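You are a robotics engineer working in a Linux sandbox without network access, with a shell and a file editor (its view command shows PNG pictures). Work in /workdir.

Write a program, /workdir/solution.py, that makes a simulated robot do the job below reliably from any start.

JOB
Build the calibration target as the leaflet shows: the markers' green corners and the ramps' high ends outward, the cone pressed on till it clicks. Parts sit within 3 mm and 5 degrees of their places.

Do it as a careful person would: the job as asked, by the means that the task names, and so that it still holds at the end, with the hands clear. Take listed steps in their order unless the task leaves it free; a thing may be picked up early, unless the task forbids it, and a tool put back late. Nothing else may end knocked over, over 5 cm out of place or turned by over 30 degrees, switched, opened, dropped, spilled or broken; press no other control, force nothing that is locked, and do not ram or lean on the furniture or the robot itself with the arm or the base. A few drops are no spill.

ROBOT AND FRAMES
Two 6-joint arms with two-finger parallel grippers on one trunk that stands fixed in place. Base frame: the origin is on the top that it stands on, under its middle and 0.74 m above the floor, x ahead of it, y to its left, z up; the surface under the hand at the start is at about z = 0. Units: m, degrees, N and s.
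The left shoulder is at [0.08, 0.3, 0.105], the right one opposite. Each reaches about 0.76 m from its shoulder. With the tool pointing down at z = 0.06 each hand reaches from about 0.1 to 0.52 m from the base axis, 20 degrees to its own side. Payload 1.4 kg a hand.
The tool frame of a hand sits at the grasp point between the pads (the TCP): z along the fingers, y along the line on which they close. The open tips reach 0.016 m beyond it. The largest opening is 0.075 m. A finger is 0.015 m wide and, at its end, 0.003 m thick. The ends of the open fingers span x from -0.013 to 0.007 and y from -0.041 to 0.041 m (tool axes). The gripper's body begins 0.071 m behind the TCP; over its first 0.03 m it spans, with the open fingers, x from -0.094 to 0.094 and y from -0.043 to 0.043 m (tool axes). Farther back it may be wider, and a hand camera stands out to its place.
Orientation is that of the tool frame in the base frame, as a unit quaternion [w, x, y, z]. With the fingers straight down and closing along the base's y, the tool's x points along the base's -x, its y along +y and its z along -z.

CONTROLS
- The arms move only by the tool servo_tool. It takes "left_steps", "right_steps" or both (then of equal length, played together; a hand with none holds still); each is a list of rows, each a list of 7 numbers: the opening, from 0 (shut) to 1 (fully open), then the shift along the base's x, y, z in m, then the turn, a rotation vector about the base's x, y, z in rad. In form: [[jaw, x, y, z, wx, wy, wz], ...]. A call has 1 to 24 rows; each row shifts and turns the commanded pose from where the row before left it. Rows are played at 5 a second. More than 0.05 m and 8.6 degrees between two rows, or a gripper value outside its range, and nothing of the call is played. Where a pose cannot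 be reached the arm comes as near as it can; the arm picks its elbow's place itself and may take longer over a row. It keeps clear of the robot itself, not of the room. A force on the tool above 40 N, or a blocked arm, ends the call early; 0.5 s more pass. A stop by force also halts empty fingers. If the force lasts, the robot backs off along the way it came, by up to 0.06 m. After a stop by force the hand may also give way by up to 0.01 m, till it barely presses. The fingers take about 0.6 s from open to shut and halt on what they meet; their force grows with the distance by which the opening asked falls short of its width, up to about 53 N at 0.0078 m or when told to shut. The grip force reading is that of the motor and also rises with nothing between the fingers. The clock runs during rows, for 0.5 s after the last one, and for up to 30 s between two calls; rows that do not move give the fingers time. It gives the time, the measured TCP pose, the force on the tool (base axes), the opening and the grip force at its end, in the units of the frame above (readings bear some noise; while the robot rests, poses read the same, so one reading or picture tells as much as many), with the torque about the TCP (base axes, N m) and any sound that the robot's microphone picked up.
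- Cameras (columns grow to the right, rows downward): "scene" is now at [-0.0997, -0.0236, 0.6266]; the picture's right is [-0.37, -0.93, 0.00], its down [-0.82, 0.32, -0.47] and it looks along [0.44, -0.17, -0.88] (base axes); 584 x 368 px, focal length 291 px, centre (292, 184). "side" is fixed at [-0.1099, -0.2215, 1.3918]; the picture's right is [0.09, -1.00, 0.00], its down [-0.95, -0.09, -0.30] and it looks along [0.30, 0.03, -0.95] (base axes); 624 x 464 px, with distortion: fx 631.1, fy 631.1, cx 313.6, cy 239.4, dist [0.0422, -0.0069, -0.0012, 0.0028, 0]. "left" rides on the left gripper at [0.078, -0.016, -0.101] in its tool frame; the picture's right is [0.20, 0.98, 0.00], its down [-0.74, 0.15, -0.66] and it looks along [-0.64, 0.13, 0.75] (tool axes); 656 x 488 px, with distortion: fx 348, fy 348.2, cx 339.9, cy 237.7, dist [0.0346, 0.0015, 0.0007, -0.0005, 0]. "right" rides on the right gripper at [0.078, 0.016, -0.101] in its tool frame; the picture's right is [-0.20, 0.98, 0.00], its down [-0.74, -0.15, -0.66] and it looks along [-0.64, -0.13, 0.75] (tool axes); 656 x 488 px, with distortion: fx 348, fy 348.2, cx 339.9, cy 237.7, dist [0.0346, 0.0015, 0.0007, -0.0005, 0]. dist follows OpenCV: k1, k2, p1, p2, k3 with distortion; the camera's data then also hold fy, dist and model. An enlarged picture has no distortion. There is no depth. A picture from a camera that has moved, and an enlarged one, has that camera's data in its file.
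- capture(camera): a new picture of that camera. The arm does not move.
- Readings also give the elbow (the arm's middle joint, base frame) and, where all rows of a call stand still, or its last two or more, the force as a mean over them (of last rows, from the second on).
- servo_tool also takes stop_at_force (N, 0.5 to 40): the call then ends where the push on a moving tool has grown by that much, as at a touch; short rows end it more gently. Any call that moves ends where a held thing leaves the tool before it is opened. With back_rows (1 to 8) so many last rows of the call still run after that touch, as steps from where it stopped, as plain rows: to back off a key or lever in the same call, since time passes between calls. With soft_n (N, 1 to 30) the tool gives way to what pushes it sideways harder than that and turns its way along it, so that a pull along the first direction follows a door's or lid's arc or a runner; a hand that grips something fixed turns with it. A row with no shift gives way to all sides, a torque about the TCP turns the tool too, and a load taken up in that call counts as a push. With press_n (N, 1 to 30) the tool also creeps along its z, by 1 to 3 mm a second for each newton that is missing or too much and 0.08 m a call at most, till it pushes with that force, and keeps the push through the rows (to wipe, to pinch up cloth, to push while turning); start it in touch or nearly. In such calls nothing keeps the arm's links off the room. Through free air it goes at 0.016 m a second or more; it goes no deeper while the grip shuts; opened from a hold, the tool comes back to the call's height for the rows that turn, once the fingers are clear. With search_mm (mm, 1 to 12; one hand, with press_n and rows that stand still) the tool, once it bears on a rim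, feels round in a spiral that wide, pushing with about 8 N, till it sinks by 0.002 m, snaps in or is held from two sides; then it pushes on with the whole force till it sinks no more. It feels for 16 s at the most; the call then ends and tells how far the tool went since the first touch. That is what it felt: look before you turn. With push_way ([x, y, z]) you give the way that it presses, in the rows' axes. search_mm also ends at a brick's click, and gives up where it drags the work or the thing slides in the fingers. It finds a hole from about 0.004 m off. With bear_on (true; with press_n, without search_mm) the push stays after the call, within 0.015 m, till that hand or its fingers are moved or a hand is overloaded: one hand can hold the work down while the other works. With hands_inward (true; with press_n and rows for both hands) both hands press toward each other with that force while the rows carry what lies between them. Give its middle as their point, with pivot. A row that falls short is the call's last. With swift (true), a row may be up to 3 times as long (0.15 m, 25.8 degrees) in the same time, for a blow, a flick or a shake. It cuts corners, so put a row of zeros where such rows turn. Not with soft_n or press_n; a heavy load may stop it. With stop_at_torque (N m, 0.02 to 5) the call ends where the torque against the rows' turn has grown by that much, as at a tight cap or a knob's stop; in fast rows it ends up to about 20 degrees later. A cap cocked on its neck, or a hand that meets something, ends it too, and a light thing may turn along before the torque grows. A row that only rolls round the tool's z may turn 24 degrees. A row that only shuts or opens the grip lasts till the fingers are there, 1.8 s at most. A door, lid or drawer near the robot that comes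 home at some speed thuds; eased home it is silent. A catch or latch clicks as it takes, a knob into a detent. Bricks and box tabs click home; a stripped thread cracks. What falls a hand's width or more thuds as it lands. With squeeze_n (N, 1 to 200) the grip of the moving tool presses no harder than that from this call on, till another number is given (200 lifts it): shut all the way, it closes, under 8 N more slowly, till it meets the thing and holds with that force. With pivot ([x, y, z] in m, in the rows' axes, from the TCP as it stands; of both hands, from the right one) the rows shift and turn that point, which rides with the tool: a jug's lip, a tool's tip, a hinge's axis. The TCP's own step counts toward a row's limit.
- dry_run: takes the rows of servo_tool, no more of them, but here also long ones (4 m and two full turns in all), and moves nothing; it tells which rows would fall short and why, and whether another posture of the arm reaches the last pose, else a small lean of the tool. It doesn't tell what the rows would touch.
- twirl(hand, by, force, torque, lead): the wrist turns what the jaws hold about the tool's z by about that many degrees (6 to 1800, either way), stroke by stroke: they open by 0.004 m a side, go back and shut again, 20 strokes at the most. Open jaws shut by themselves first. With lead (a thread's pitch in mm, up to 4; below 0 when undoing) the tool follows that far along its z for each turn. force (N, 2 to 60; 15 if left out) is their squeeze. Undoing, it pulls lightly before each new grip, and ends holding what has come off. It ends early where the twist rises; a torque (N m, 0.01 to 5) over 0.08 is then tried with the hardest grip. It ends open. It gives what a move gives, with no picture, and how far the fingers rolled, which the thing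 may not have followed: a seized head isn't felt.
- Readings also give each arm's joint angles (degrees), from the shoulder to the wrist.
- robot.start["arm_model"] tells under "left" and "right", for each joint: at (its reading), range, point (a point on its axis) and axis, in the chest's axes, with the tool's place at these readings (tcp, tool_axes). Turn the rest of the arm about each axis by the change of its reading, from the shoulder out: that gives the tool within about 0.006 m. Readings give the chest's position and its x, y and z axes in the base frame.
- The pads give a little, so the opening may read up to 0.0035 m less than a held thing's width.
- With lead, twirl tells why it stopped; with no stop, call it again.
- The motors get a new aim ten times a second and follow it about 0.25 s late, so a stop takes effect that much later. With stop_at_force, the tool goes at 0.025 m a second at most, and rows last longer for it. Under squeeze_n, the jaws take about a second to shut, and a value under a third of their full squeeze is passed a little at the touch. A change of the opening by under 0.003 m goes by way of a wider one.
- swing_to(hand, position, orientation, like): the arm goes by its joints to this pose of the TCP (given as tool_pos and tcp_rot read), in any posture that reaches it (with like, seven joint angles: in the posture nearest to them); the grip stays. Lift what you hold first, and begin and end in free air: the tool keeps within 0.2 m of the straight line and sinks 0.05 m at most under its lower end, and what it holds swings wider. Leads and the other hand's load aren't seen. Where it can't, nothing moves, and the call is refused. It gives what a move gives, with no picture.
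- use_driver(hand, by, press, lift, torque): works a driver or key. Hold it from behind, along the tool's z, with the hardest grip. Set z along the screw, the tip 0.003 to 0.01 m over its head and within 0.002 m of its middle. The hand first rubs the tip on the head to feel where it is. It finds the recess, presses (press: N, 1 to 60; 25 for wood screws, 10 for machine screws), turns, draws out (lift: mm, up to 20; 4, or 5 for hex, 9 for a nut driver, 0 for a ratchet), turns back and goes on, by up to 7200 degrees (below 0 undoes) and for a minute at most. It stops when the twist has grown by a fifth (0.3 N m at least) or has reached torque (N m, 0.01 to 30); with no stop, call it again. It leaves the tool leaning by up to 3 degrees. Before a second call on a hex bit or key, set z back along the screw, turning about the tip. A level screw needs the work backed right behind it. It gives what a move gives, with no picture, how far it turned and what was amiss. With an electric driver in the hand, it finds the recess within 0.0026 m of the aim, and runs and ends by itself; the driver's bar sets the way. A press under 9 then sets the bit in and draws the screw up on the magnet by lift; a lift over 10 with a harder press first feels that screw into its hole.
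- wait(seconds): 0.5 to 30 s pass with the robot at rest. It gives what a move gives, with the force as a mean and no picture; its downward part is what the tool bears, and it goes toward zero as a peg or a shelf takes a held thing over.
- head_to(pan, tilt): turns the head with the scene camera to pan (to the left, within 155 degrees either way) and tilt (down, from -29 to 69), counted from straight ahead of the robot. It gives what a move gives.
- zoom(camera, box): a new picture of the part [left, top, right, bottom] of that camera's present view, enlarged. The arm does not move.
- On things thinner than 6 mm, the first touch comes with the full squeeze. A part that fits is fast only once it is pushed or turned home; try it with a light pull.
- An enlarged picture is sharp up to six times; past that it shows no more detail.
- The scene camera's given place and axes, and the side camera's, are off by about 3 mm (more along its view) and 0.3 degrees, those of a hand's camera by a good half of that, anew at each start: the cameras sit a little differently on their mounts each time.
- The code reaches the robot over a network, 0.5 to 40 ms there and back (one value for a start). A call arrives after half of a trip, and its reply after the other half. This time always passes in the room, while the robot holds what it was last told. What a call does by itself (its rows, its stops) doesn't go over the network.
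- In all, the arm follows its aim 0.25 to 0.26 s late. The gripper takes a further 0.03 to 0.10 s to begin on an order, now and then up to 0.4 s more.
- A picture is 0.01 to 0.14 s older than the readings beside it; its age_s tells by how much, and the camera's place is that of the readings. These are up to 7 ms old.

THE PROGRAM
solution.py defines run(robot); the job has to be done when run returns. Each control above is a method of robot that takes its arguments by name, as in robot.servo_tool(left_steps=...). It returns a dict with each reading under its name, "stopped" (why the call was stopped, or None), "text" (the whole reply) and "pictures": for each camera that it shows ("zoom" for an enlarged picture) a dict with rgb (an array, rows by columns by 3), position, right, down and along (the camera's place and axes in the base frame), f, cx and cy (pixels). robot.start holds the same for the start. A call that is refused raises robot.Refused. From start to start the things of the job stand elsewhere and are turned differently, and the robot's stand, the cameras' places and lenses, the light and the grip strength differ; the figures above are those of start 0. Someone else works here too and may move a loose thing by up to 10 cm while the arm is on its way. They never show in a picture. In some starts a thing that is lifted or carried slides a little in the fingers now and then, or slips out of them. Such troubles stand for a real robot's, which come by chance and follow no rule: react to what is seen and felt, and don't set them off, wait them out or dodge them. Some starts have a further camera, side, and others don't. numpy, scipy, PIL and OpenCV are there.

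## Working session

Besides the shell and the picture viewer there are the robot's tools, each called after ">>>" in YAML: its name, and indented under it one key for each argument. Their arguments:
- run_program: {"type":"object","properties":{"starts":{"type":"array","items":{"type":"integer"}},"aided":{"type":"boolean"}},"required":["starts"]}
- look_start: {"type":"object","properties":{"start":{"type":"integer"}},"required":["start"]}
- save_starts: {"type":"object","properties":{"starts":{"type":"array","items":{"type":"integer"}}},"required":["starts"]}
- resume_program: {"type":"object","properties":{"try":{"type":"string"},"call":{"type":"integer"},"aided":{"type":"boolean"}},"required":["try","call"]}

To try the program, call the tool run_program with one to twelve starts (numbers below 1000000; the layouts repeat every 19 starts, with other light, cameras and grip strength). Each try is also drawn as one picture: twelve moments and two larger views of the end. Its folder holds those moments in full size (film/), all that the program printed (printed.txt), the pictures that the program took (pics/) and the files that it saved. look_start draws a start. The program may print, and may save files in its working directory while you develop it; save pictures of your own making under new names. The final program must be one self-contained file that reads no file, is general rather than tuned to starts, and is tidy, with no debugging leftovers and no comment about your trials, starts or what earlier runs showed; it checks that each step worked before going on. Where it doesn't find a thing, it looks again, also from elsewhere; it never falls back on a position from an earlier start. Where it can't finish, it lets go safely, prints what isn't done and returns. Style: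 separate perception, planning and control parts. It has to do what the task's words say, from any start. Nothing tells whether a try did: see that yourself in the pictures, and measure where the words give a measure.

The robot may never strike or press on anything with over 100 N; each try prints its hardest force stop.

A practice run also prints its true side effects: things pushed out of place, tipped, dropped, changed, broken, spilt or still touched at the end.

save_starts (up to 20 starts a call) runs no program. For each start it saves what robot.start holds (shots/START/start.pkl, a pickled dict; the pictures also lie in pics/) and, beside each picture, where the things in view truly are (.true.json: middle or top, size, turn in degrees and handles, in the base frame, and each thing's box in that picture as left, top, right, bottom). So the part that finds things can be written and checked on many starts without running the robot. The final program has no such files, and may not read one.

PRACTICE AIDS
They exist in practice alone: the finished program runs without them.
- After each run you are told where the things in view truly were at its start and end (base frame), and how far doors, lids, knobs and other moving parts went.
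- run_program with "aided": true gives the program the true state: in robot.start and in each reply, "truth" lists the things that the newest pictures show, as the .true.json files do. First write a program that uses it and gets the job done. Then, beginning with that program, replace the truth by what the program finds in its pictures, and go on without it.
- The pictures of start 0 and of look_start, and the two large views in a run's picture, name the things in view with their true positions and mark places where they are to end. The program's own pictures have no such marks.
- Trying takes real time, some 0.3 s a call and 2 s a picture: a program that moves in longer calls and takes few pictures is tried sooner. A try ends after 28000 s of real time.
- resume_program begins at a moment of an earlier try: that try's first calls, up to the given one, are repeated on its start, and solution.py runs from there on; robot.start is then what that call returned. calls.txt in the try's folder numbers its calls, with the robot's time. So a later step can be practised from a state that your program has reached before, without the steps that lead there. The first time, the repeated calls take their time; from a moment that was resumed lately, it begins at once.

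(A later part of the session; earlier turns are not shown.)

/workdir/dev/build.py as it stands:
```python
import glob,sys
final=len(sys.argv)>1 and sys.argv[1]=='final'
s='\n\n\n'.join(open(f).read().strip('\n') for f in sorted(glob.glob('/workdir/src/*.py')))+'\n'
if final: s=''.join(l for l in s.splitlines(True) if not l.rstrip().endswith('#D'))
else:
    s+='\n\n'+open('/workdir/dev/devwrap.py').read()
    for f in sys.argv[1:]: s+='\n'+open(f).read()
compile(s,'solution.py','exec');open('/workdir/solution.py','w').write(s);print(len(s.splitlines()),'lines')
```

View /workdir/view/ends.png

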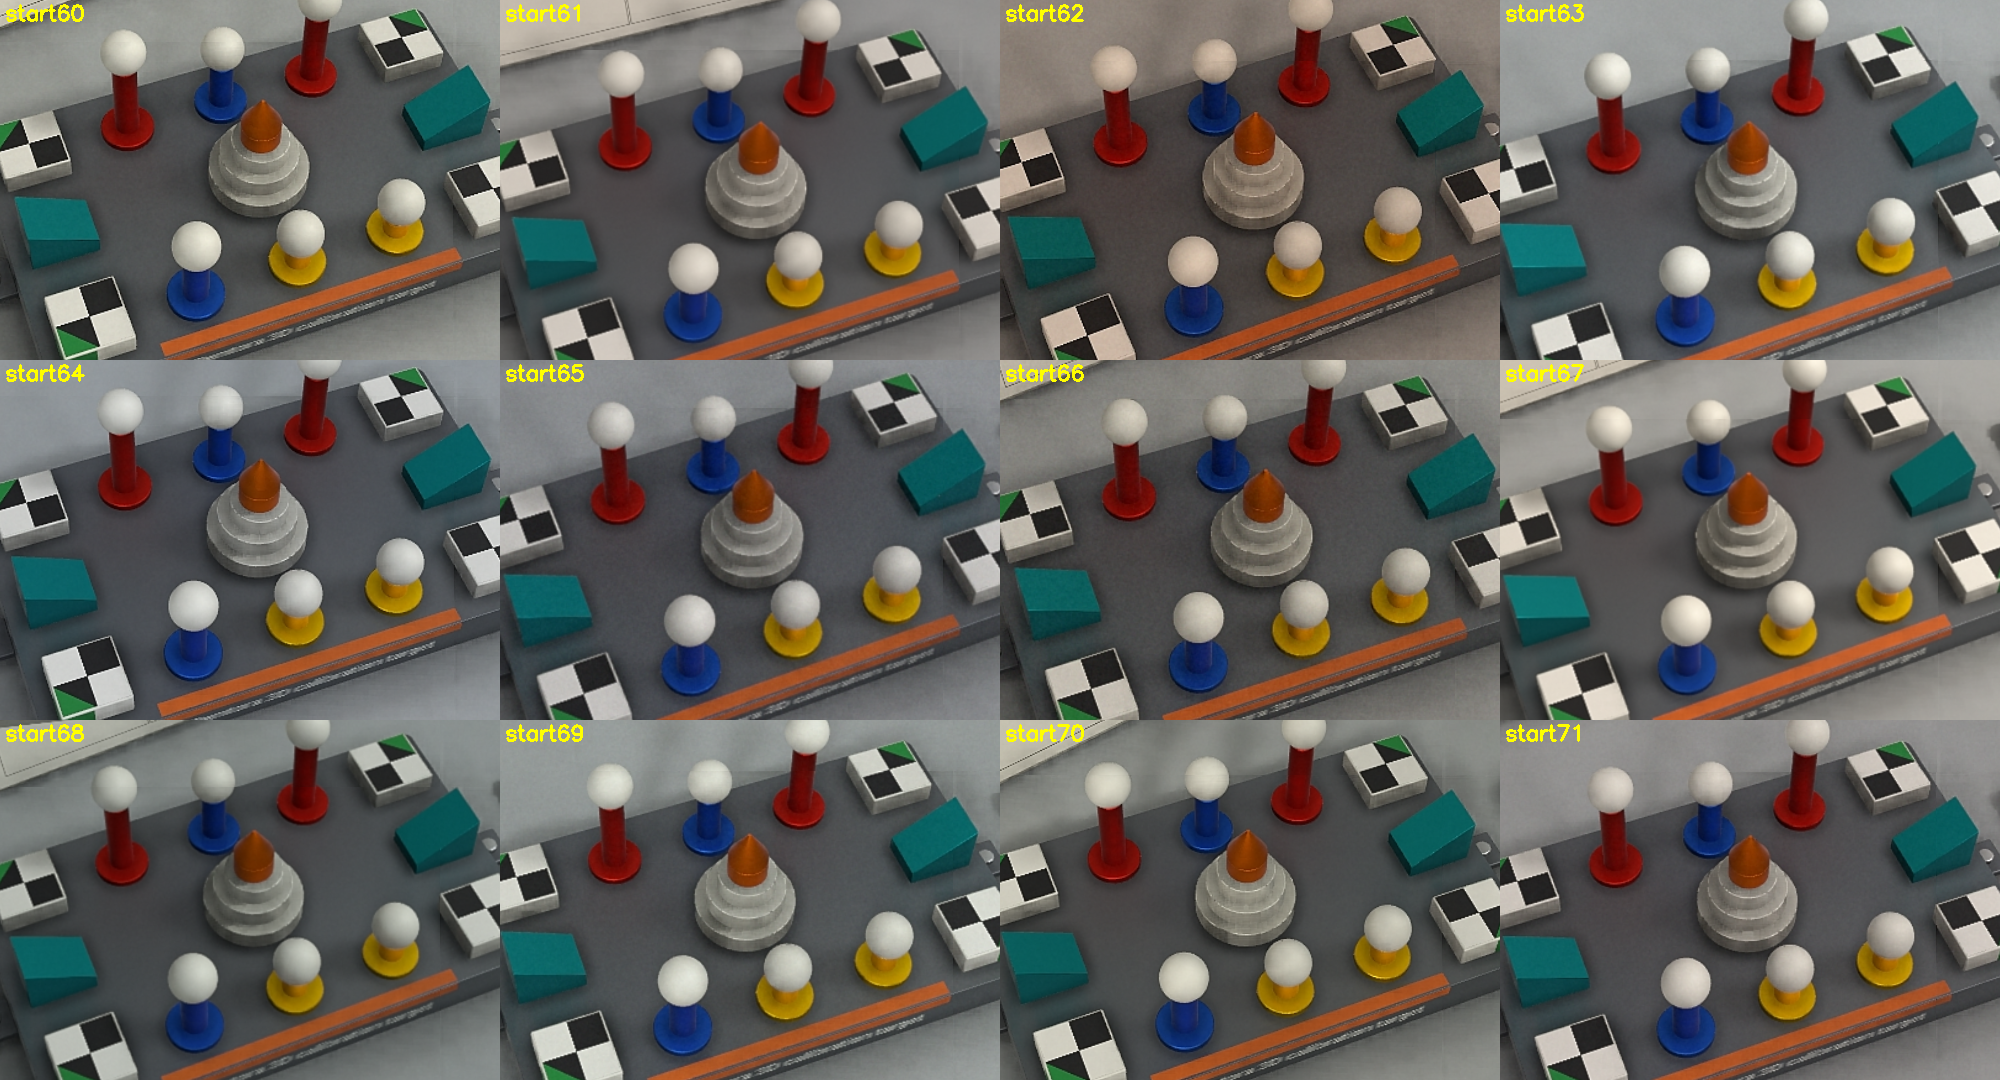

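View /workdir/view/s69.png

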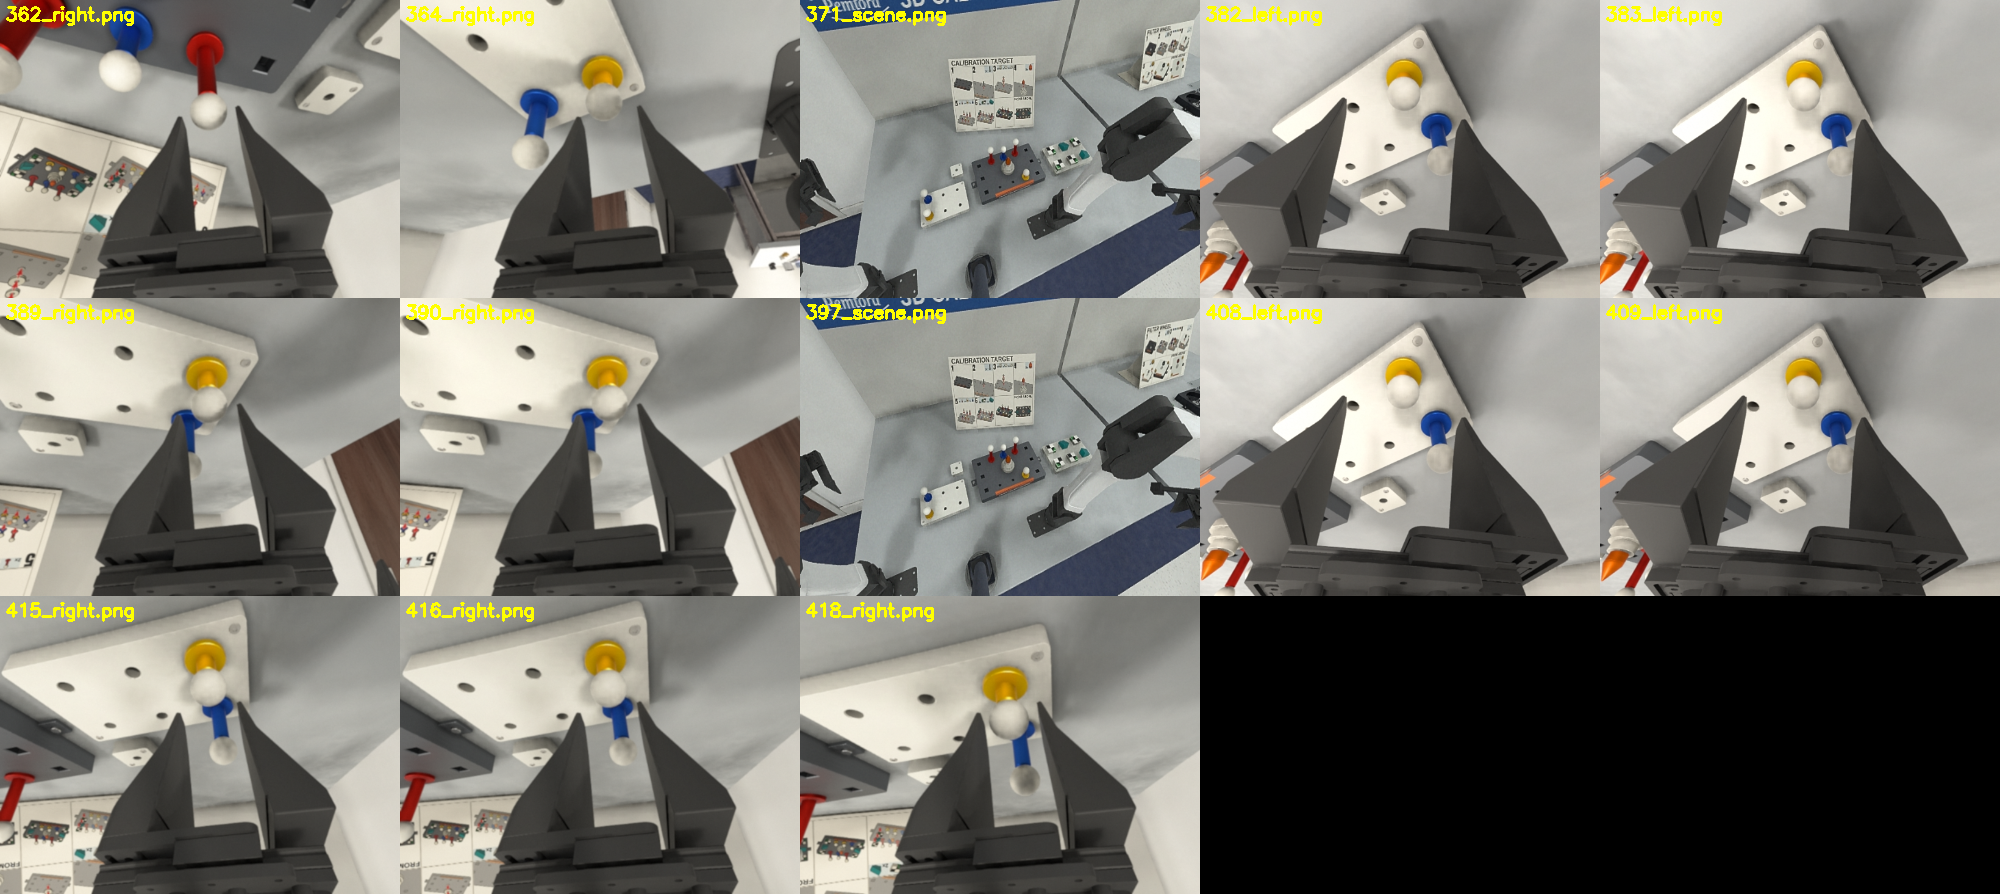

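```bash
cd /workdir && python3 dev/build.py && awk '$1>=485 && $1<=592' runs/016_start3/log.txt | grep -vE " (move|wrench|rest|seated\?|search|bench|found) " | cut -c1-210 | head -90
```

```text
2256 lines
485 775s grasp error [2.64 1.41 1.75 0.13 -0.24 0.36]
486 776s grasp error [-0.27 -0.88 0.43 -0.01 -0.16 0.05]
487 777s closed 0.0371 57.70 [-0.38 -1.32 0.15 -0.16 -0.17 0.02]
487 777s   TRUTH corner marker mine-true [-0.2 -0.70 -0.70] tilt 180 180.00 yaw 6.00 6.30 [0.468 -0.305 0.013]
489 778s   see corner marker 1 step [0.07 1.48 0.06 -0.10 1.82 0.06] sd0 2.90 sd [0.17 0.05 0.24 0.25 0.21 0.15] e0.47 c0.93 s0.90
490 778s   see corner marker 1 step [0.14 1.53 -0.04 -0.15 1.79 0.10] sd0 8.70 sd [0.19 0.06 0.26 0.29 0.21 0.18] e0.52 c0.93 s0.90
491 778s   see corner marker 1 step [0.02 1.47 0.11 -0.09 1.68 0.13] sd0 23.10 sd [0.24 0.08 0.34 0.40 0.28 0.24] e0.59 c0.93 s0.90
491 778s lifted 0.0203
491 778s   TRUTH corner marker mine-true [-0.4 0.80 -0.4] tilt 179 177.60 yaw 6.00 6.30 [0.467 -0.305 0.033]
491 778s LANDING 28.57 [0.3907 -0.5389 0.0214] [0.98 0. -0.2079]
491 778s path height 0.0987 detour 0
491 778s tightness 0
493 793s   see corner marker 1 step [-0.05 0.02 0.07 0.33 -0.16 -0.07] sd0 2.90 sd [0.18 0.05 0.24 0.23 0.18 0.15] e0.54 c0.69 s0.90
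494 793s   see corner marker 1 step [-0.14 0.00 0.21 0.41 -0.18 -0.09] sd0 8.70 sd [0.21 0.06 0.29 0.27 0.20 0.18] e0.55 c0.70 s0.90
495 793s   see corner marker 1 step [-0.09 0.00 0.16 0.33 -0.20 0.02] sd0 23.10 sd [0.26 0.08 0.35 0.37 0.29 0.23] e0.57 c0.71 s0.90
495 793s SETBACK the corner marker is not seen in the fingers 
496 796s path height 0.0613 detour 0
496 796s tightness 0
509 804s thing base plate [0.285 -0.2 0.] [0. 0. 0.]
509 804s thing post tray [0.2519 0.0846 0.] [0. 0. 0.]
509 804s thing block tray [0.2618 -0.4949 0.] [0. 0. -0.1]
509 804s thing spindle stand [0.3649 0.0147 0.] [0. 0. -0.]
509 804s thing leaflet [0.4761 -0.1687 0.] [0. 0. 7.90]
509 804s thing ramp block [0.298 -0.4948 0.018] [-0. -0. -179.70]
509 804s thing ramp block [0.2255 -0.5648 0.018] [0. 0. 89.90]
509 804s thing corner marker [0.2259 -0.4249 0.018] [0. 0. 89.90]
509 804s thing corner marker [0.3463 0.0028 0.0437] [84.00 41.70 -40.50]
509 804s plate [0.2846 -0.2035 0.] [0. 0. -0.0759]
509 804s LANDING 31.21 [0.4207 -0.5689 0.0214] [0.98 0. -0.2079]
509 804s path height 0.0553 detour 0
509 804s tightness 0
512 841s   see corner marker 1 step [-0.06 0.02 0.09 0.32 -0.23 -0.09] sd0 2.90 sd [0.17 0.05 0.24 0.22 0.16 0.15] e0.55 c0.70 s0.90
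513 841s   see corner marker 1 step [-0.14 0.00 0.20 0.39 -0.26 -0.11] sd0 8.70 sd [0.21 0.06 0.28 0.26 0.19 0.18] e0.56 c0.70 s0.90
514 841s   see corner marker 1 step [-0.55 0.79 10.73 -1.17 19.88 -1.50] sd0 23.10 sd [0.52 0.08 0.82 0.28 0.17 0.24] e0.58 c0.88 s0.89
515 841s   see block tray 1 step [-1.97 -0.77 1.67 -0.24 0.20 -0.08] sd0 3.00 sd [0.76 1.47 1.40 0.34 0.29 0.21] e0.98 c1.00 s0.15
515 841s   TRUTH corner marker mine-true [-4.10 -5.30 -9.80] tilt 105 83.30 yaw 57.00 -136.00 [0.424 -0.565 0.034]
517 844s   see corner marker 1 step [0.48 -0.06 -0.99 -0.06 -0.07 -0.03] sd0 1.40 sd [0.23 0.06 0.38 0.14 0.09 0.12] e0.55 c0.88 s0.89
518 844s   see corner marker 1 step [0.62 -0.06 -1.19 -0.04 -0.06 -0.02] sd0 4.30 sd [0.27 0.06 0.44 0.16 0.09 0.14] e0.55 c0.88 s0.89
519 844s   see corner marker 1 step [4.20 -0.40 -10.01 1.70 -19.59 1.37] sd0 11.60 sd [0.18 0.06 0.27 0.27 0.28 0.17] e0.54 c0.93 s0.90
520 844s   see block tray 1 step [0.02 0.15 -0.00 -0.05 0.00 -0.09] sd0 2.40 sd [0.55 1.48 1.41 0.29 0.29 0.19] e0.98 c1.00 s0.12
520 844s   TRUTH corner marker mine-true [0.80 0.80 0.1] tilt 124 121.50 yaw 57.00 57.30 [0.421 -0.563 0.031]
520 844s align error [-0.76 -3.94 -10.33 -16.10 11.08 0.05]
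522 847s   see corner marker 1 step [-0.11 0.02 0.13 -0.14 -0.55 -0.01] sd0 1.40 sd [0.16 0.05 0.22 0.20 0.17 0.14] e0.56 c0.58 s0.90
523 847s   see corner marker 1 step [-0.11 0.00 0.14 -0.17 -0.57 -0.02] sd0 4.30 sd [0.18 0.05 0.25 0.23 0.18 0.16] e0.56 c0.62 s0.90
524 847s   see corner marker 1 step [-0.18 -0.01 0.22 -0.21 -0.57 -0.07] sd0 11.60 sd [0.22 0.06 0.29 0.28 0.21 0.18] e0.59 c0.72 s0.90
525 847s   see block tray 1 step [-0.70 -0.16 0.56 -0.03 0.04 -0.01] sd0 2.50 sd [0.78 1.62 1.39 0.33 0.29 0.23] e0.99 c1.00 s0.12
525 847s   TRUTH corner marker mine-true [0. 1.40 -1.60] tilt 105 103.30 yaw 56.00 58.00 [0.423 -0.567 0.026]
525 847s align error [-2.13 -0.63 -3.25 -0.92 1.01 0.27]
527 849s   see corner marker 1 step [0.08 0.02 -0.11 0.01 0.02 0.05] sd0 1.40 sd [0.16 0.05 0.22 0.20 0.17 0.14] e0.56 c0.53 s0.90
528 849s   see corner marker 1 step [0.07 0.01 -0.08 0.03 -0.00 0.06] sd0 4.30 sd [0.18 0.05 0.25 0.23 0.18 0.16] e0.57 c0.64 s0.90
529 849s   see corner marker 1 step [0.00 -0.00 -0.00 0.02 -0.00 0.01] sd0 11.60 sd [0.22 0.06 0.30 0.28 0.21 0.19] e0.58 c0.68 s0.90
529 849s SETBACK the corner marker is not seen in the fingers 
530 852s path height 0.0535 detour 0
530 852s tightness 0
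543 859s thing base plate [0.285 -0.2 0.] [0. 0. 0.]
543 859s thing post tray [0.2519 0.0846 0.] [0. 0. 0.]
543 859s thing block tray [0.2618 -0.4949 0.] [0. 0. -0.1]
543 859s thing spindle stand [0.3649 0.0147 0.] [0. 0. -0.]
543 859s thing leaflet [0.4762 -0.1687 0.] [0. 0. 7.90]
543 859s thing ramp block [0.298 -0.4948 0.018] [-0. -0. -179.70]
543 859s thing ramp block [0.2255 -0.5648 0.018] [0. 0. 89.90]
543 859s thing corner marker [0.2259 -0.4249 0.018] [0. 0. 89.80]
543 859s thing corner marker [0.3464 0.0028 0.0435] [84.00 41.70 -40.60]
543 859s plate [0.2846 -0.2035 0.] [0. 0. -0.0759]
543 859s LANDING 35.26 [0.42 -0.4487 0.0214] [0.98 0. -0.2079]
543 859s path height 0.0636 detour 0
543 859s tightness 0
547 881s SETBACK the corner marker had to be put aside 
548 882s path height 0.0534 detour 0
548 882s tightness 0
561 889s thing base plate [0.285 -0.2 0.] [0. 0. 0.]
561 889s thing post tray [0.2519 0.0846 0.] [0. 0. 0.]
561 889s thing block tray [0.2618 -0.4949 0.] [0. 0. -0.1]
561 889s thing spindle stand [0.3649 0.0147 0.] [0. 0. -0.]
561 889s thing leaflet [0.4761 -0.1686 0.] [0. 0. 7.90]
561 889s thing ramp block [0.298 -0.4947 0.018] [-0. -0. -179.70]
561 889s thing ramp block [0.2255 -0.5648 0.018] [0. 0. 89.80]
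561 889s thing corner marker [0.2259 -0.4249 0.018] [0. 0. 89.80]
561 889s thing corner marker [0.3465 0.0028 0.0434] [84.00 41.60 -40.60]
561 889s thing corner marker [0.3913 -0.4198 0.0137] [-176.80 33.60 0.]
561 889s plate [0.2846 -0.2035 0.] [0. 0. -0.0759]
561 889s INSPECT corner marker [0.3464 -0.0022 0.0433] left 2.44
561 889s path height 0.1024 detour 0
561 889s tightness 0
563 921s   see base plate 3 step [-1.26 1.12 -2.45 0.34 0.18 -0.15] sd0 2.80 sd [0.34 0.23 0.35 0.09 0.20 0.10] e0.81 c1.00 s0.16
563 921s identify [[[0.3464 -0.0022 0.0433] [-0.79 0.6076 -0.0202] True 0.2743] [[0.3422 0.0176 0.0433] [-0.3326 -0.85 -0.399] True 0.3003] [[0.3515 0.0203 0.038] [-0.0841 0.5841 -0.81] True 0.29]]
563 921s INSPECT corner marker [0.3905 -0.4235 0.0124] right 2.23
563 921s path height 0.1044 detour 0
563 921s tightness 0
564 943s path height 0.0714 detour 0
```

>>> run_program:
  starts: [69]

```text
start 69: the program ran to its end; ended at 733 s after 595 calls; force stops 0; side effects: none; picture: runs/018_start69/film.png
truly, at the start (base frame, m): medium ball post middle [0.282, 0.143, 0.044], turned -90.0 degrees; short ball post middle [0.222, 0.027, 0.034], turned -90.0 degrees; short ball post middle [0.222, 0.143, 0.034], turned -90.0 degrees; tall ball post middle [0.282, 0.027, 0.054], turned -90.0 degrees; medium ball post middle [0.222, 0.085, 0.044], turned -90.0 degrees; tall ball post middle [0.282, 0.085, 0.054], turned -90.0 degrees; corner marker middle [0.226, -0.425, 0.02], turned -90.0 degrees; corner marker middle [0.226, -0.495, 0.02], turned 0.0 degrees; corner marker middle [0.298, -0.425, 0.02], turned 0.0 degrees; corner marker middle [0.298, -0.565, 0.02], turned 180.0 degrees; ramp block middle [0.226, -0.565, 0.029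], turned -90.0 degrees; ramp block middle [0.298, -0.495, 0.029], turned 0.0 degrees; steel spindle middle [0.365, 0.015, 0.038], turned -90.0 degrees; large step disc middle [0.397, -0.548, 0.006], turned -55.0 degrees; medium step disc middle [0.462, 0.086, 0.006], turned -81.0 degrees; small step disc middle [0.392, -0.433, 0.006], turned -114.0 degrees
truly, at the end (base frame, m): medium ball post middle [0.227, -0.142, 0.052], turned -135.0 degrees; short ball post middle [0.227, -0.258, 0.042], turned -120.0 degrees; short ball post middle [0.227, -0.2, 0.042], turned -120.0 degrees; tall ball post middle [0.343, -0.142, 0.062], turned -120.0 degrees; medium ball post middle [0.343, -0.2, 0.052], turned -89.0 degrees; tall ball post middle [0.343, -0.258, 0.062], turned -150.0 degrees; corner marker middle [0.227, -0.084, 0.028], turned -90.0 degrees; corner marker middle [0.343, -0.084, 0.028], turned -180.0 degrees; corner marker middle [0.343, -0.316, 0.028], turned 90.0 degrees; corner marker middle [0.227, -0.316, 0.028], turned 0.0 degrees; ramp block middle [0.285, -0.084, 0.037], turned -90.0 degrees; ramp block middle [0.285, -0.316, 0.037], turned 90.0 degrees; steel spindle middle [0.285, -0.2, 0.046], turned -120.0 degrees; large step disc middle [0.285, -0.2, 0.036], turned 5.0 degrees; medium step disc middle [0.285, -0.2, 0.048], turned -111.0 degrees; small step disc middle [0.285, -0.2, 0.06], turned -30.0 degrees
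Setback: the small step disc is not where it was
Setback: the yellow ball post is not where it was
The target is built.
```

```bash
cd /workdir && grep -B8 -A3 "SETBACK the yellow" runs/018_start69/log.txt | cut -c1-200; grep -E "see (yellow|blue|red)" runs/018_start69/log.txt | awk '{print $1,$4,$(NF-2),$(NF-1),$NF}' | tr '\n' ';'; cat dev/devwrap.py | head -80
```

```text
331 407s released [0.6119 0.1228]
331 407s costs [[2.64]]
331 407s PLAN yellow ball post at row -1, column 0 right cost 2.64 from [0.2228 0.1448 0.018] tilt 15 q [68.50 43.38 62.58 61.26 86.95 -7.64] real 635
331 407s path height 0.149 detour 0
331 407s tightness 0
332 412s     move 309.70 err [-1.50 0.33 -2.27 -0.32 0.15 0.20] dq [0.17 0.35 -0.11 0.12 -0.03 -0.02] +-+---
333 412s   see post tray 1 step [-0.96 -0.90 3.01 -0.05 -0.18 -0.12] sd0 2.30 sd [0.25 0.54 0.40 0.22 0.22 0.21] e0.74 c1.00 s0.40
333 412s   see yellow ball post 1 step [0.82 -1.40 -0.01 -0.03 0.01 -0.00] sd0 4.30 sd [0.21 0.34 0.41 0.21 0.20 3.01] e0.40 c0.97 s1.00
333 412s SETBACK the yellow ball post is not where it was 
334 414s path height 0.1135 detour 0
334 414s tightness 0
337 426s     move 793.30 err [2.30 0.88 1.52 -0.21 0.26 0.03] dq [0.35 -0.65 0.41 -0.06 0.21 0.29] --+-++
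224 red e0.59 c1.00 s1.00;226 red e0.60 c1.00 s1.00;231 red e0.72 c1.00 s0.96;233 red e0.73 c1.00 s0.95;236 red e0.76 c1.00 s0.95;239 red e0.77 c1.00 s0.95;242 red e0.76 c1.00 s0.95;246 red e0.76 c1.00 s0.95;250 red e0.63 c1.00 s1.00;252 yellow e0.43 c1.00 s1.00;254 yellow e0.48 c1.00 s1.00;259 yellow e0.71 c1.00 s0.86;261 yellow e0.76 c1.00 s0.84;264 yellow e0.77 c1.00 s0.84;267 yellow e0.76 c1.00 s0.84;270 yellow e0.77 c1.00 s0.84;274 yellow e0.77 c1.00 s0.84;278 yellow e0.57 c1.00 s1.00;280 blue e0.62 c1.00 s1.00;282 blue e0.62 c1.00 s1.00;288 blue e0.75 c1.00 s0.94;290 blue e0.74 c1.00 s0.94;293 blue e0.75 c1.00 s0.94;296 blue e0.74 c1.00 s0.95;300 blue e0.75 c1.00 s0.95;304 blue e0.63 c1.00 s1.00;306 red e0.60 c1.00 s1.00;308 red e0.57 c1.00 s1.00;312 red e0.68 c1.00 s0.96;314 red e0.78 c1.00 s0.96;317 red e0.79 c1.00 s0.96;320 red e0.79 c1.00 s0.96;323 red e0.80 c1.00 s0.96;327 red e0.79 c1.00 s0.95;331 red e0.62 c1.00 s1.00;333 yellow e0.40 c0.97 s1.00;351 yellow e0.65 c1.00 s1.00;357 yellow e0.45 c1.00 s1.00;359 yellow e0.47 c1.00 s1.00;363 yellow e0.79 c1.00 s0.85;365 yellow e0.74 c1.00 s0.85;368 yellow e0.78 c1.00 s0.85;371 yellow e0.78 c1.00 s0.85;374 yellow e0.77 c1.00 s0.85;378 yellow e0.78 c1.00 s0.85;382 yellow e0.62 c1.00 s1.00;386 blue e0.73 c1.00 s1.00;388 blue e0.77 c1.00 s1.00;393 blue e0.84 c1.00 s0.94;395 blue e0.86 c1.00 s0.94;398 blue e0.85 c1.00 s0.94;401 blue e0.85 c1.00 s0.94;404 blue e0.85 c1.00 s0.94;408 blue e0.86 c1.00 s0.94;412 blue e0.83 c1.00 s1.00;# ---- development wrapper
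import time as _time, pickle as _pickle, traceback as _tb, os as _os
UNITS = np.r_[[MM]*3, [DEG]*3]
_S = dict(n=0, t=0, truth=None, log=None, k=0, bench=None, t0=_time.time(), moves=[], fixes=[], world=np.eye(4), views=[])
def _fmt(a):
    if isinstance(a, (float, np.floating)): return f"{a:.4f}".rstrip('0') if abs(a) < 0.7 else f"{a:.2f}"
    if isinstance(a, np.ndarray) and a.ndim == 1 and len(a) == 6: return '[' + ' '.join(f"{x:.2f}" for x in a) + ']'
    if isinstance(a, (np.ndarray, list, tuple)): return '[' + ' '.join(_fmt(x) for x in a) + ']'
    return str(a)
def note(*a):
    if _S['log'] is None: _S['log'] = open('log.txt', 'w')
    _S['log'].write(f"{_S['n']} {_S['t']:.0f}s " + ' '.join(_fmt(x) for x in a) + '\n'); _S['log'].flush()
def _draw(view, things, im, col, others=None):
    c = view.outline(things, others)[0]
    p = np.round(view.project(c[:, :3])).astype(int); p = p[view.contains(p)]
    im[p[:, 1], p[:, 0]] = col
def note_view(view, things, tag):
    im = np.ascontiguousarray(view.rgb[..., ::-1])
    cv2.imwrite(f"s{_S['n']:04d}.png", im)
    _S.setdefault('surveys', []).append(dict(n=_S['n'], pose=view.pose, focal=view.focal, middle=view.middle, dist=view.distortion, things=_pack(things), truth=_S['truth']))
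    if things: _draw(view, things, im, (0, 255, 0))
    cv2.imwrite(f"v{_S['n']:04d}_{tag}.jpg", im, [cv2.IMWRITE_JPEG_QUALITY, 88, cv2.IMWRITE_JPEG_SAMPLING_FACTOR, cv2.IMWRITE_JPEG_SAMPLING_FACTOR_444])
def _pack(ts): return [(t.kind.name if t.kind.name != 'finger' else 'finger%d' % (1 if t.kind is FINGERS[1] else -1), t.pose) for t in ts if t.kind.name != 'arm']
def note_match(view, things, others, pivot, match, cov, axes=np.eye(3)):
    A = np.kron(np.eye(2), axes)
    note('  see', things[0].kind.name, len(things), 'step', A.T @ match.step / UNITS, 'sd0', np.round(np.sqrt(np.trace(cov[:3, :3])) / MM, 1), 'sd', np.sqrt(np.diag(A.T @ match.cov @ A)) / UNITS, f"e{match.edges:.2f} c{match.colours:.2f} s{match.seen:.2f}")
    _S['views'].append(dict(n=getattr(view, 'n', _S['n']), pose=view.pose, focal=view.focal, middle=view.middle, dist=view.distortion, things=_pack(things), others=_pack(others), pivot=pivot, cov=cov, match=tuple(match)))
def note_found(f): _S['found'] = f
def note_rest(arm, view):
    view.n = _S['n']
    e = step_between(arm.kinematics.chain(arm.motors)[0] @ arm.mount, view.pose) / UNITS
    _S['fixes'].append(dict(n=_S['n'], side=arm.side, motors=arm.motors, angles=arm.angles, given=view.pose, truth=_S['truth'], width=arm.width))
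def note_move(arm, path, d):
    lag = arm.kinematics.solve(arm.command) - arm.motors
    e = step_between(arm.model.tool(path[-1]), arm.tool) / UNITS
    note('    move', np.round(norm(step_between(*arm.model.tool(path[[0, -1]]))[:3]) / MM, 1), 'err', e, 'dq', (arm.angles - path[-1]) / DEG, ''.join('-0+'[int(x) + 1] for x in d))
    _S['moves'].append(dict(n=_S['n'], side=arm.side, start=path[0], goal=path[-1], d=d, lag=lag, motors=arm.motors, bias=arm.friction.bias, band=arm.friction.band))
def note_wrench(arm):
    _S.setdefault('wrench', []).append(dict(n=_S['n'], side=arm.side, motors=arm.motors, lag=arm.kinematics.solve(arm.command) - arm.motors, F=np.r_[arm.reply[arm.side + '_contact_force'], arm.reply[arm.side + '_torque']], width=arm.width))
def note_bench(b):
    _S['bench'] = b; _S['world'] = pose_of([0.285, -0.2, 0]) @ inverse(b.plate.pose)
    for t in b.things(*b.seated.values()): note('thing', t.kind.name, (_S['world'] @ t.pose)[:3, 3], np.round(rotvec((_S['world'] @ t.pose)[:3, :3]) / DEG, 1))
    note('plate', b.plate.pose[:3, 3], rotvec(b.plate.pose[:3, :3]) / DEG)
def note_truth(arm):
    if not _S['truth'] or not arm.held: return
    t = Thing(arm.held.kind, _S['world'] @ arm.load().pose)
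    c = [x for x in _S['truth'] if norm(np.array(x['centre']) - t.centre) < 0.02]
    if c:
        x = min(c, key=lambda x: norm(np.array(x['centre']) - t.centre))
        note('  TRUTH', x['name'], 'mine-true', np.round((t.centre - x['centre']) / MM, 1), 'tilt', x.get('tilt'), np.round(angle_between(t.pose[:3, 2], EZ) / DEG, 1), 'yaw', x.get('yaw'), np.round(np.arctan2(-t.pose[1, 0], -t.pose[0, 0]) / DEG, 1), x['centre'])
def note_plan(p, seat):
    tool = p.part.pose @ p.grasp
    note('PLAN', getattr(seat, 'name', seat), p.arm.side, 'cost', p.cost, 'from', p.part.pose[:3, 3], 'tilt', round(np.arcsin(-p.grasp[2, 0]) / DEG), 'q', p.arm.model.solve(tool) / DEG, 'real', round(_time.time() - _S['t0']))
class _Rec:
    def __init__(s, r): s.r = r; s.start = r.start; s.Refused = r.Refused
    def __getattr__(s, name):
        def call(**k):
            _S['n'] += 1
            r = getattr(s.r, name)(**k)
            _S['t'] = r.get('time', _S['t']); _S['truth'] = r.get('truth', _S['truth'])
            extra = {a: b for a, b in r.items() if not (a.startswith(('left_', 'right_', 'chest', 'head')) or 'joints allow' in a or a in ('text', 'time', 'truth', 'pictures')) and b}
            if extra and name not in ('capture', 'zoom'): note('REPLY', extra)
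            return r
        return call
_run = run
def run(robot):
    try: _run(_Rec(robot))
    except BaseException:
        note(_tb.format_exc()); print(_tb.format_exc()[-300:])
    note('END real', round(_time.time() - _S['t0']), 'cpu', round(_time.process_time()), 'peakMB', __import__('resource').getrusage(0).ru_maxrss // 1024)
    _pickle.dump({**{k: _S[k] for k in ('moves', 'fixes', 'world', 'views', 'wrench', 'surveys') if k in _S}, 'start': {k: v for k, v in robot.start.items() if k != 'pictures'}}, open('log.pkl', 'wb'))
```

```bash
cd /workdir && cat src/20_kit.py | sed -n 1,242p
```

```text
# ======================================================================================
# The kit: shapes of the things, and where the leaflet puts the parts
# ======================================================================================

class Hold:
    """A way to hold a part, at `height` on its axis and `width` across (in mm and degrees).

    The fingertips go `reach` beyond that point, but not below the height `floor`. The tool may be
    tilted against the axis by up to `tilt`, and turned about it to the `yaws` (None: any).
    """

    def __init__(self, height, width, reach, tilt, floor=-np.inf, yaws=None):
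        self.height, self.width, self.reach, self.floor = np.array([height, width, reach, floor]) * MM
        self.tilt, self.yaws = tilt * DEG, yaws


class Kind:
    """The shape and colours of a thing. A part's origin is in the face on which it sits."""

    def __init__(self, name, solids, marks=NO_EDGES, paint=None,
                 symmetry=360, heading=180, holds=(), depth=0, recess=0):
        self.name, self.solids, self.marks = name, solids, marks
        self.symmetry = symmetry * DEG      # the turn that maps it onto itself; 0 if it is round
        self.heading = heading * DEG        # how far it may be turned away from the robot
        self.holds = holds
        self.depth = depth * MM             # how far it slides into or onto its seat
        self.recess = recess * MM           # how deep under its surface some marks lie
        self.corners = np.vstack([solid.corners for solid in solids])
        self.centre = (self.corners.min(0) + self.corners.max(0)) / 2
        self.radius = norm(self.corners - self.centre).max()
        self.top = self.corners[:, 2].max()
        self.swatches, self.colours = NO_EDGES, np.array([], str)
        if paint:
            self.skin = np.vstack([solid.skin(max(3 * MM, self.radius / 30)) for solid in solids])
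            colours, painted = np.array([paint(*point / MM) for point in self.skin[:, :3]]), self.skin[:, 2] >= 0
            chosen = np.hstack([thinned(np.flatnonzero(painted & (colours == c)), 70) for c in np.unique(colours)])
            self.swatches, self.colours = self.skin[chosen], colours[chosen]

    def laid(self, turn):
        """The pose in which it touches the ground when so turned, with its centre over the origin."""
        return pose_of(-turn @ self.centre * [1, 1, 0] - (self.corners @ turn[2]).min() * EZ, turn)

    def leanings(self):
        """Poses with any side up, in which it may lean on something."""
        count = 100 if self.symmetry else 13
        polar = np.arccos(np.linspace(-0.99, 0.99, count)) if self.symmetry else np.linspace(0.1, 3, count)
        around = 2.4 * np.arange(count)
        ups = np.c_[np.sin(polar) * np.cos(around), np.sin(polar) * np.sin(around), np.cos(polar)]
        return [self.laid(turn_onto(up, EZ)) for up in ups]

    def balance(self):
        return np.average([s.balance() for s in self.solids], 0, [s.hull.volume for s in self.solids])

    def poise(self, turns):
        """How high its centre of gravity is when it touches the ground so turned."""
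        return (turns[..., 2, :] @ (self.balance - self.corners).T).max(-1)

    @functools.lru_cache(None)
    def rests(self, nudge):
        """The poses in which it lies on a level surface and stays when tipped by `nudge` degrees."""
        rests = []
        for axis in (EY, EX) if self.symmetry else (EY,):
            turns = rot(np.arange(0, 360 if self.symmetry else 170, 0.5)[:, None] * DEG * axis)
            heights, sideways = self.poise(turns), rot(np.outer([-3, 3], np.cross(axis, EZ)) * DEG)
            for turn in turns[heights <= minimum_filter1d(heights, 8 * nudge + 1, mode="wrap")]:
                if self.poise(sideways @ turn).min() > self.poise(turn) - 0.05 * MM \
                        and all(turn[2] @ rest[2, :3] < 0.97 for rest in rests):
                    rests.append(self.laid(turn))
        return rests

    def brinks(self, rest):
        """The pose, if any, that is most upside down among those from which it surely tips into a rest."""
        turns = rot(np.arange(90)[:, None] * DEG * unit(np.cross(EZ, rest[:3, 2]))) @ rest[:3, :3]
        angle = np.argmax(np.diff(self.poise(turns)) <= 0) - 10
        return [self.laid(turns[angle])] if angle > 8 and self.symmetry else []


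class Thing:
    def __init__(self, kind, pose, astray=False, leaning=False):
        self.kind, self.pose = kind, pose
        self.astray = astray        # it has left the place where it stood at first, and may lie anyhow
        self.leaning = leaning      # it need not rest level on the ground
        self.confirmed = False      # a hand's camera has seen it so
        self.sightings = []         # the last views of it, each with the other things that it shows

    @property
    def centre(self):
        return apply(self.pose, self.kind.centre)

    def add_sighting(self, view, others):
        self.sightings = self.sightings[-3:] + [(view, [Thing(other.kind, other.pose) for other in others])]

    def placed(self, samples):
        return np.c_[apply(self.pose, samples[:, :3]), samples[:, 3:] @ self.pose[:3, :3].T]

    def contour(self, eye):
        """The edges as seen from a point; seen edge-on, the marks on its top run together."""
        eye = apply(inverse(self.pose), eye)
        marks = self.kind.marks if unit(eye - self.kind.top * EZ)[2] > 0.25 else NO_EDGES
        return self.placed(np.vstack([s.contour(eye) for s in self.kind.solids] + [marks]))

    def hides(self, eye, points, margin):
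        back = inverse(self.pose)
        eye, points = apply(back, eye), apply(back, points)
        return np.any([solid.hides(eye, points, margin - self.kind.recess) for solid in self.kind.solids], 0)


def misplacement(thing, pose):
    """How far a thing is from a pose: the distance and the angle."""
    step = step_between(pose, thing.pose)
    angle = norm(step[3:]) if thing.kind.symmetry else angle_between(pose[:3, 2], thing.pose[:3, 2])
    return norm(step[:3]), angle


def lies_at(thing, pose, distance=2.2 * MM, angle=4 * DEG):
    return all(np.less(misplacement(thing, pose), (distance, angle)))


def thinned(items, count):
    return items[np.linspace(0, len(items) - 1, min(count, len(items))).astype(int)]


def plain(colour):
    return lambda x, y, z: colour


PITCH, PLATE_TOP = 58 * MM, 26 * MM


def make_plate():
    """The base plate; its orange stripe runs along the front (-x) edge."""
    marks = [loop(rectangle(3.9 * MM, 85 * MM, [-81.9 * MM, 0, PLATE_TOP + 0.4 * MM]), 3 * MM)]
    for row, column in itertools.product((-1, 0, 1), (-2, -1, 0, 1, 2)):
        centre = np.array([row * PITCH, column * PITCH, PLATE_TOP - MM])    # under the hole's chamfer
        if abs(column) == 2:
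            marks.append(loop(rectangle(7.2 * MM, 7.2 * MM, centre)))
        elif row or not column:
            marks.append(circle(5 * MM, centre, 24))
    return Kind("base plate", [slab(87.1, 145.1, 25.6, 6)], np.vstack(marks), recess=0.7,
                paint=lambda x, y, z: "orange" if -85 < x < -79 and abs(y) < 84 and z > 25 else "grey")


def make_leaflet():
    """The easel; its origin is under the middle of the sheet's lower edge, and it leans to +x."""
    def on_sheet(y, up):
        return np.array([149 * up, y, 4 + 260 * up]) * MM
    sheet = np.array([on_sheet(y, up) for y, up in ((210, 0), (-210, 0), (-210, 1), (210, 1))])
    feet = rectangle(98, 210, [98, 0, 0]) * MM
    rules = [line(on_sheet(y, 0.04), on_sheet(y, 0.88), 8 * MM) for y in (-101, 0, 101)]
    return Kind("leaflet", [Solid(np.vstack([sheet, feet]), loop(sheet, 5 * MM))], np.vstack(rules), heading=70)


def make_tray(name, half_x, half_y):
    return Kind(name, [slab(half_x, half_y, 18, 5)], symmetry=90 if half_x == half_y else 180)


def make_post(colour, ball):
    solids = [Turned(4.7, -12, 4.7, 0.3, ()), Turned(15.45, 0.3, 15.45, 4.2),
              Turned(6.95, 4.2, 6.95, ball - 10, ()), Ball(12.44, ball)]
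    return Kind(colour + " ball post", solids, symmetry=0, depth=12,
                holds=[Hold(ball, 25, 19, 70), Hold(ball, 25, 7, 110)],
                paint=lambda x, y, z: colour if z < ball - 11 else "grey")


def make_disc(size, radius, depth):
    bore = circle(6.25 * MM, 11 * MM * EZ, 24)
    return Kind(size + " step disc", [Turned(radius, 0.4, radius, 11.6)], bore, plain("grey"),
                symmetry=0, holds=[Hold(8, 2 * radius, 12, 60, floor=2)], depth=depth, recess=0.7)


def make_square_peg():
    shaft, end = box(6.8, 6.8, -9.7, 0.4), rectangle(5.6, 5.6, -11 * EZ) * MM
    return Solid(np.vstack([shaft.corners, end]), np.vstack([shaft.edges, loop(end)]))


def make_marker():
    """A corner marker; its green corner is at +x, +y."""
    def paint(x, y, z):
        if z > 2 and min(x, y) > 1.8 and x + y > 19:
            return "green"
        return "black" if z > 13.5 and x * y > 0 and max(abs(x), abs(y)) < 18 else "white"
    c = 18.1
    print_lines = [(-c, 0, c, 0), (0, -c, 0, c), (c, c, 0, c), (c, c, c, 0), (-c, -c, 0, -c),
                   (-c, -c, -c, 0), (c, 0.7, 0.7, c)]
    marks = [line(np.r_[ends[:2], 14.1] * MM, np.r_[ends[2:], 14.1] * MM, MM) for ends in print_lines]
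    tile = box(19, 19, 0.4, 13.7)
    flanks = [line(foot, foot + 12 * MM * EZ) for foot in np.array([(19, 1.8, 1), (1.8, 19, 1)]) * MM]
    return Kind("corner marker", [Solid(tile.corners, np.vstack([tile.edges] + flanks)), make_square_peg()],
                np.vstack(marks), paint, holds=[Hold(7, 38, 12, 180, floor=2.3, yaws=(0, 90, 180, 270))], depth=11)


def make_ramp():
    """A ramp block; its high end is at +x."""
    foot = rectangle(18.83, 13.87, 0)
    slope = foot + np.where(foot[:, :1] > 0, 31.8, 10) * EZ
    holds = [Hold(12, 28, 12, 70, floor=3, yaws=(0, 180)), Hold(10, 28, 4, 180, yaws=(0, 180)),
             Hold(6.5, 38, 12, 120, floor=2, yaws=(90, 270))]
    return Kind("ramp block", [block(foot + 0.3 * EZ, slope), make_square_peg()], paint=plain("teal"),
                holds=holds, depth=11)


PLATE, LEAFLET = make_plate(), make_leaflet()
TRAYS = [make_tray("post tray", 55, 90), make_tray("block tray", 65, 100), make_tray("spindle stand", 25, 25)]
SPINDLE = Kind("spindle", [Turned(4.7, -12, 4.7, 0.4, ()), Turned(11.9, 0.4, 11.9, 3.5),
                           Turned(6, 3.5, 6, 50.2, (1,)), Turned(6, 50.2, 4.2, 52.1, (1,))],
               paint=plain("grey"), symmetry=0, holds=[Hold(36, 12, 12, 70), Hold(40, 12, 3, 120)], depth=12)
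DISCS = [make_disc("large", 28, 48), make_disc("medium", 22, 36), make_disc("small", 16, 24)]
CONE = Kind("cone", [Turned(10.9, 0.3, 10.9, 14, (0,)), Turned(10.9, 14, 0.78, 32, (1,))],
            circle(10.9 * MM, 11.7 * MM * EZ), plain("orange"), symmetry=0,
            holds=[Hold(8, 22, 12, 60, floor=2), Hold(9, 22, 4, 150)], depth=12)
TALL_POST, MEDIUM_POST, SHORT_POST = make_post("red", 70.4), make_post("blue", 50.4), make_post("yellow", 30.4)
MARKER, RAMP = make_marker(), make_ramp()


class Seat:
    """A part's place on the plate: row (+1 is the back), column (+ is left), height and turn."""

    def __init__(self, kind, row=0, column=0, height=0, yaw=0):
        self.kind = kind
        self.name = f"{kind.name} at row {row}, column {column}"
        self.on_plate = pose_of([row * PITCH, column * PITCH, PLATE_TOP + height * MM], rot(EZ * yaw * DEG))

    def lies_over(self, other):
        offset = self.on_plate[:3, 3] - other.on_plate[:3, 3]
        return norm(offset[:2]) < MM < offset[2]


# The leaflet's steps in their order; within a step the order is free.
STEPS = [
    [Seat(SPINDLE)],
    [Seat(DISCS[0], height=4)],
    [Seat(DISCS[1], height=16)],
    [Seat(DISCS[2], height=28)],
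    [Seat(CONE, height=40)],
    [Seat(TALL_POST, 1, -1), Seat(SHORT_POST, -1, -1), Seat(MEDIUM_POST, 1, 0),
     Seat(TALL_POST, 1, 1), Seat(SHORT_POST, -1, 0), Seat(MEDIUM_POST, -1, 1)],
    [Seat(MARKER, 1, 2, yaw=0), Seat(MARKER, -1, 2, yaw=90), Seat(RAMP, 0, 2, yaw=90),
     Seat(MARKER, 1, -2, yaw=270), Seat(MARKER, -1, -2, yaw=180), Seat(RAMP, 0, -2, yaw=270)],
]
PART_KINDS = [seat.kind for step in STEPS for seat in step]
SEARCH_ORDER = [TALL_POST, MEDIUM_POST, SHORT_POST, RAMP, MARKER, CONE, *DISCS, SPINDLE]
```

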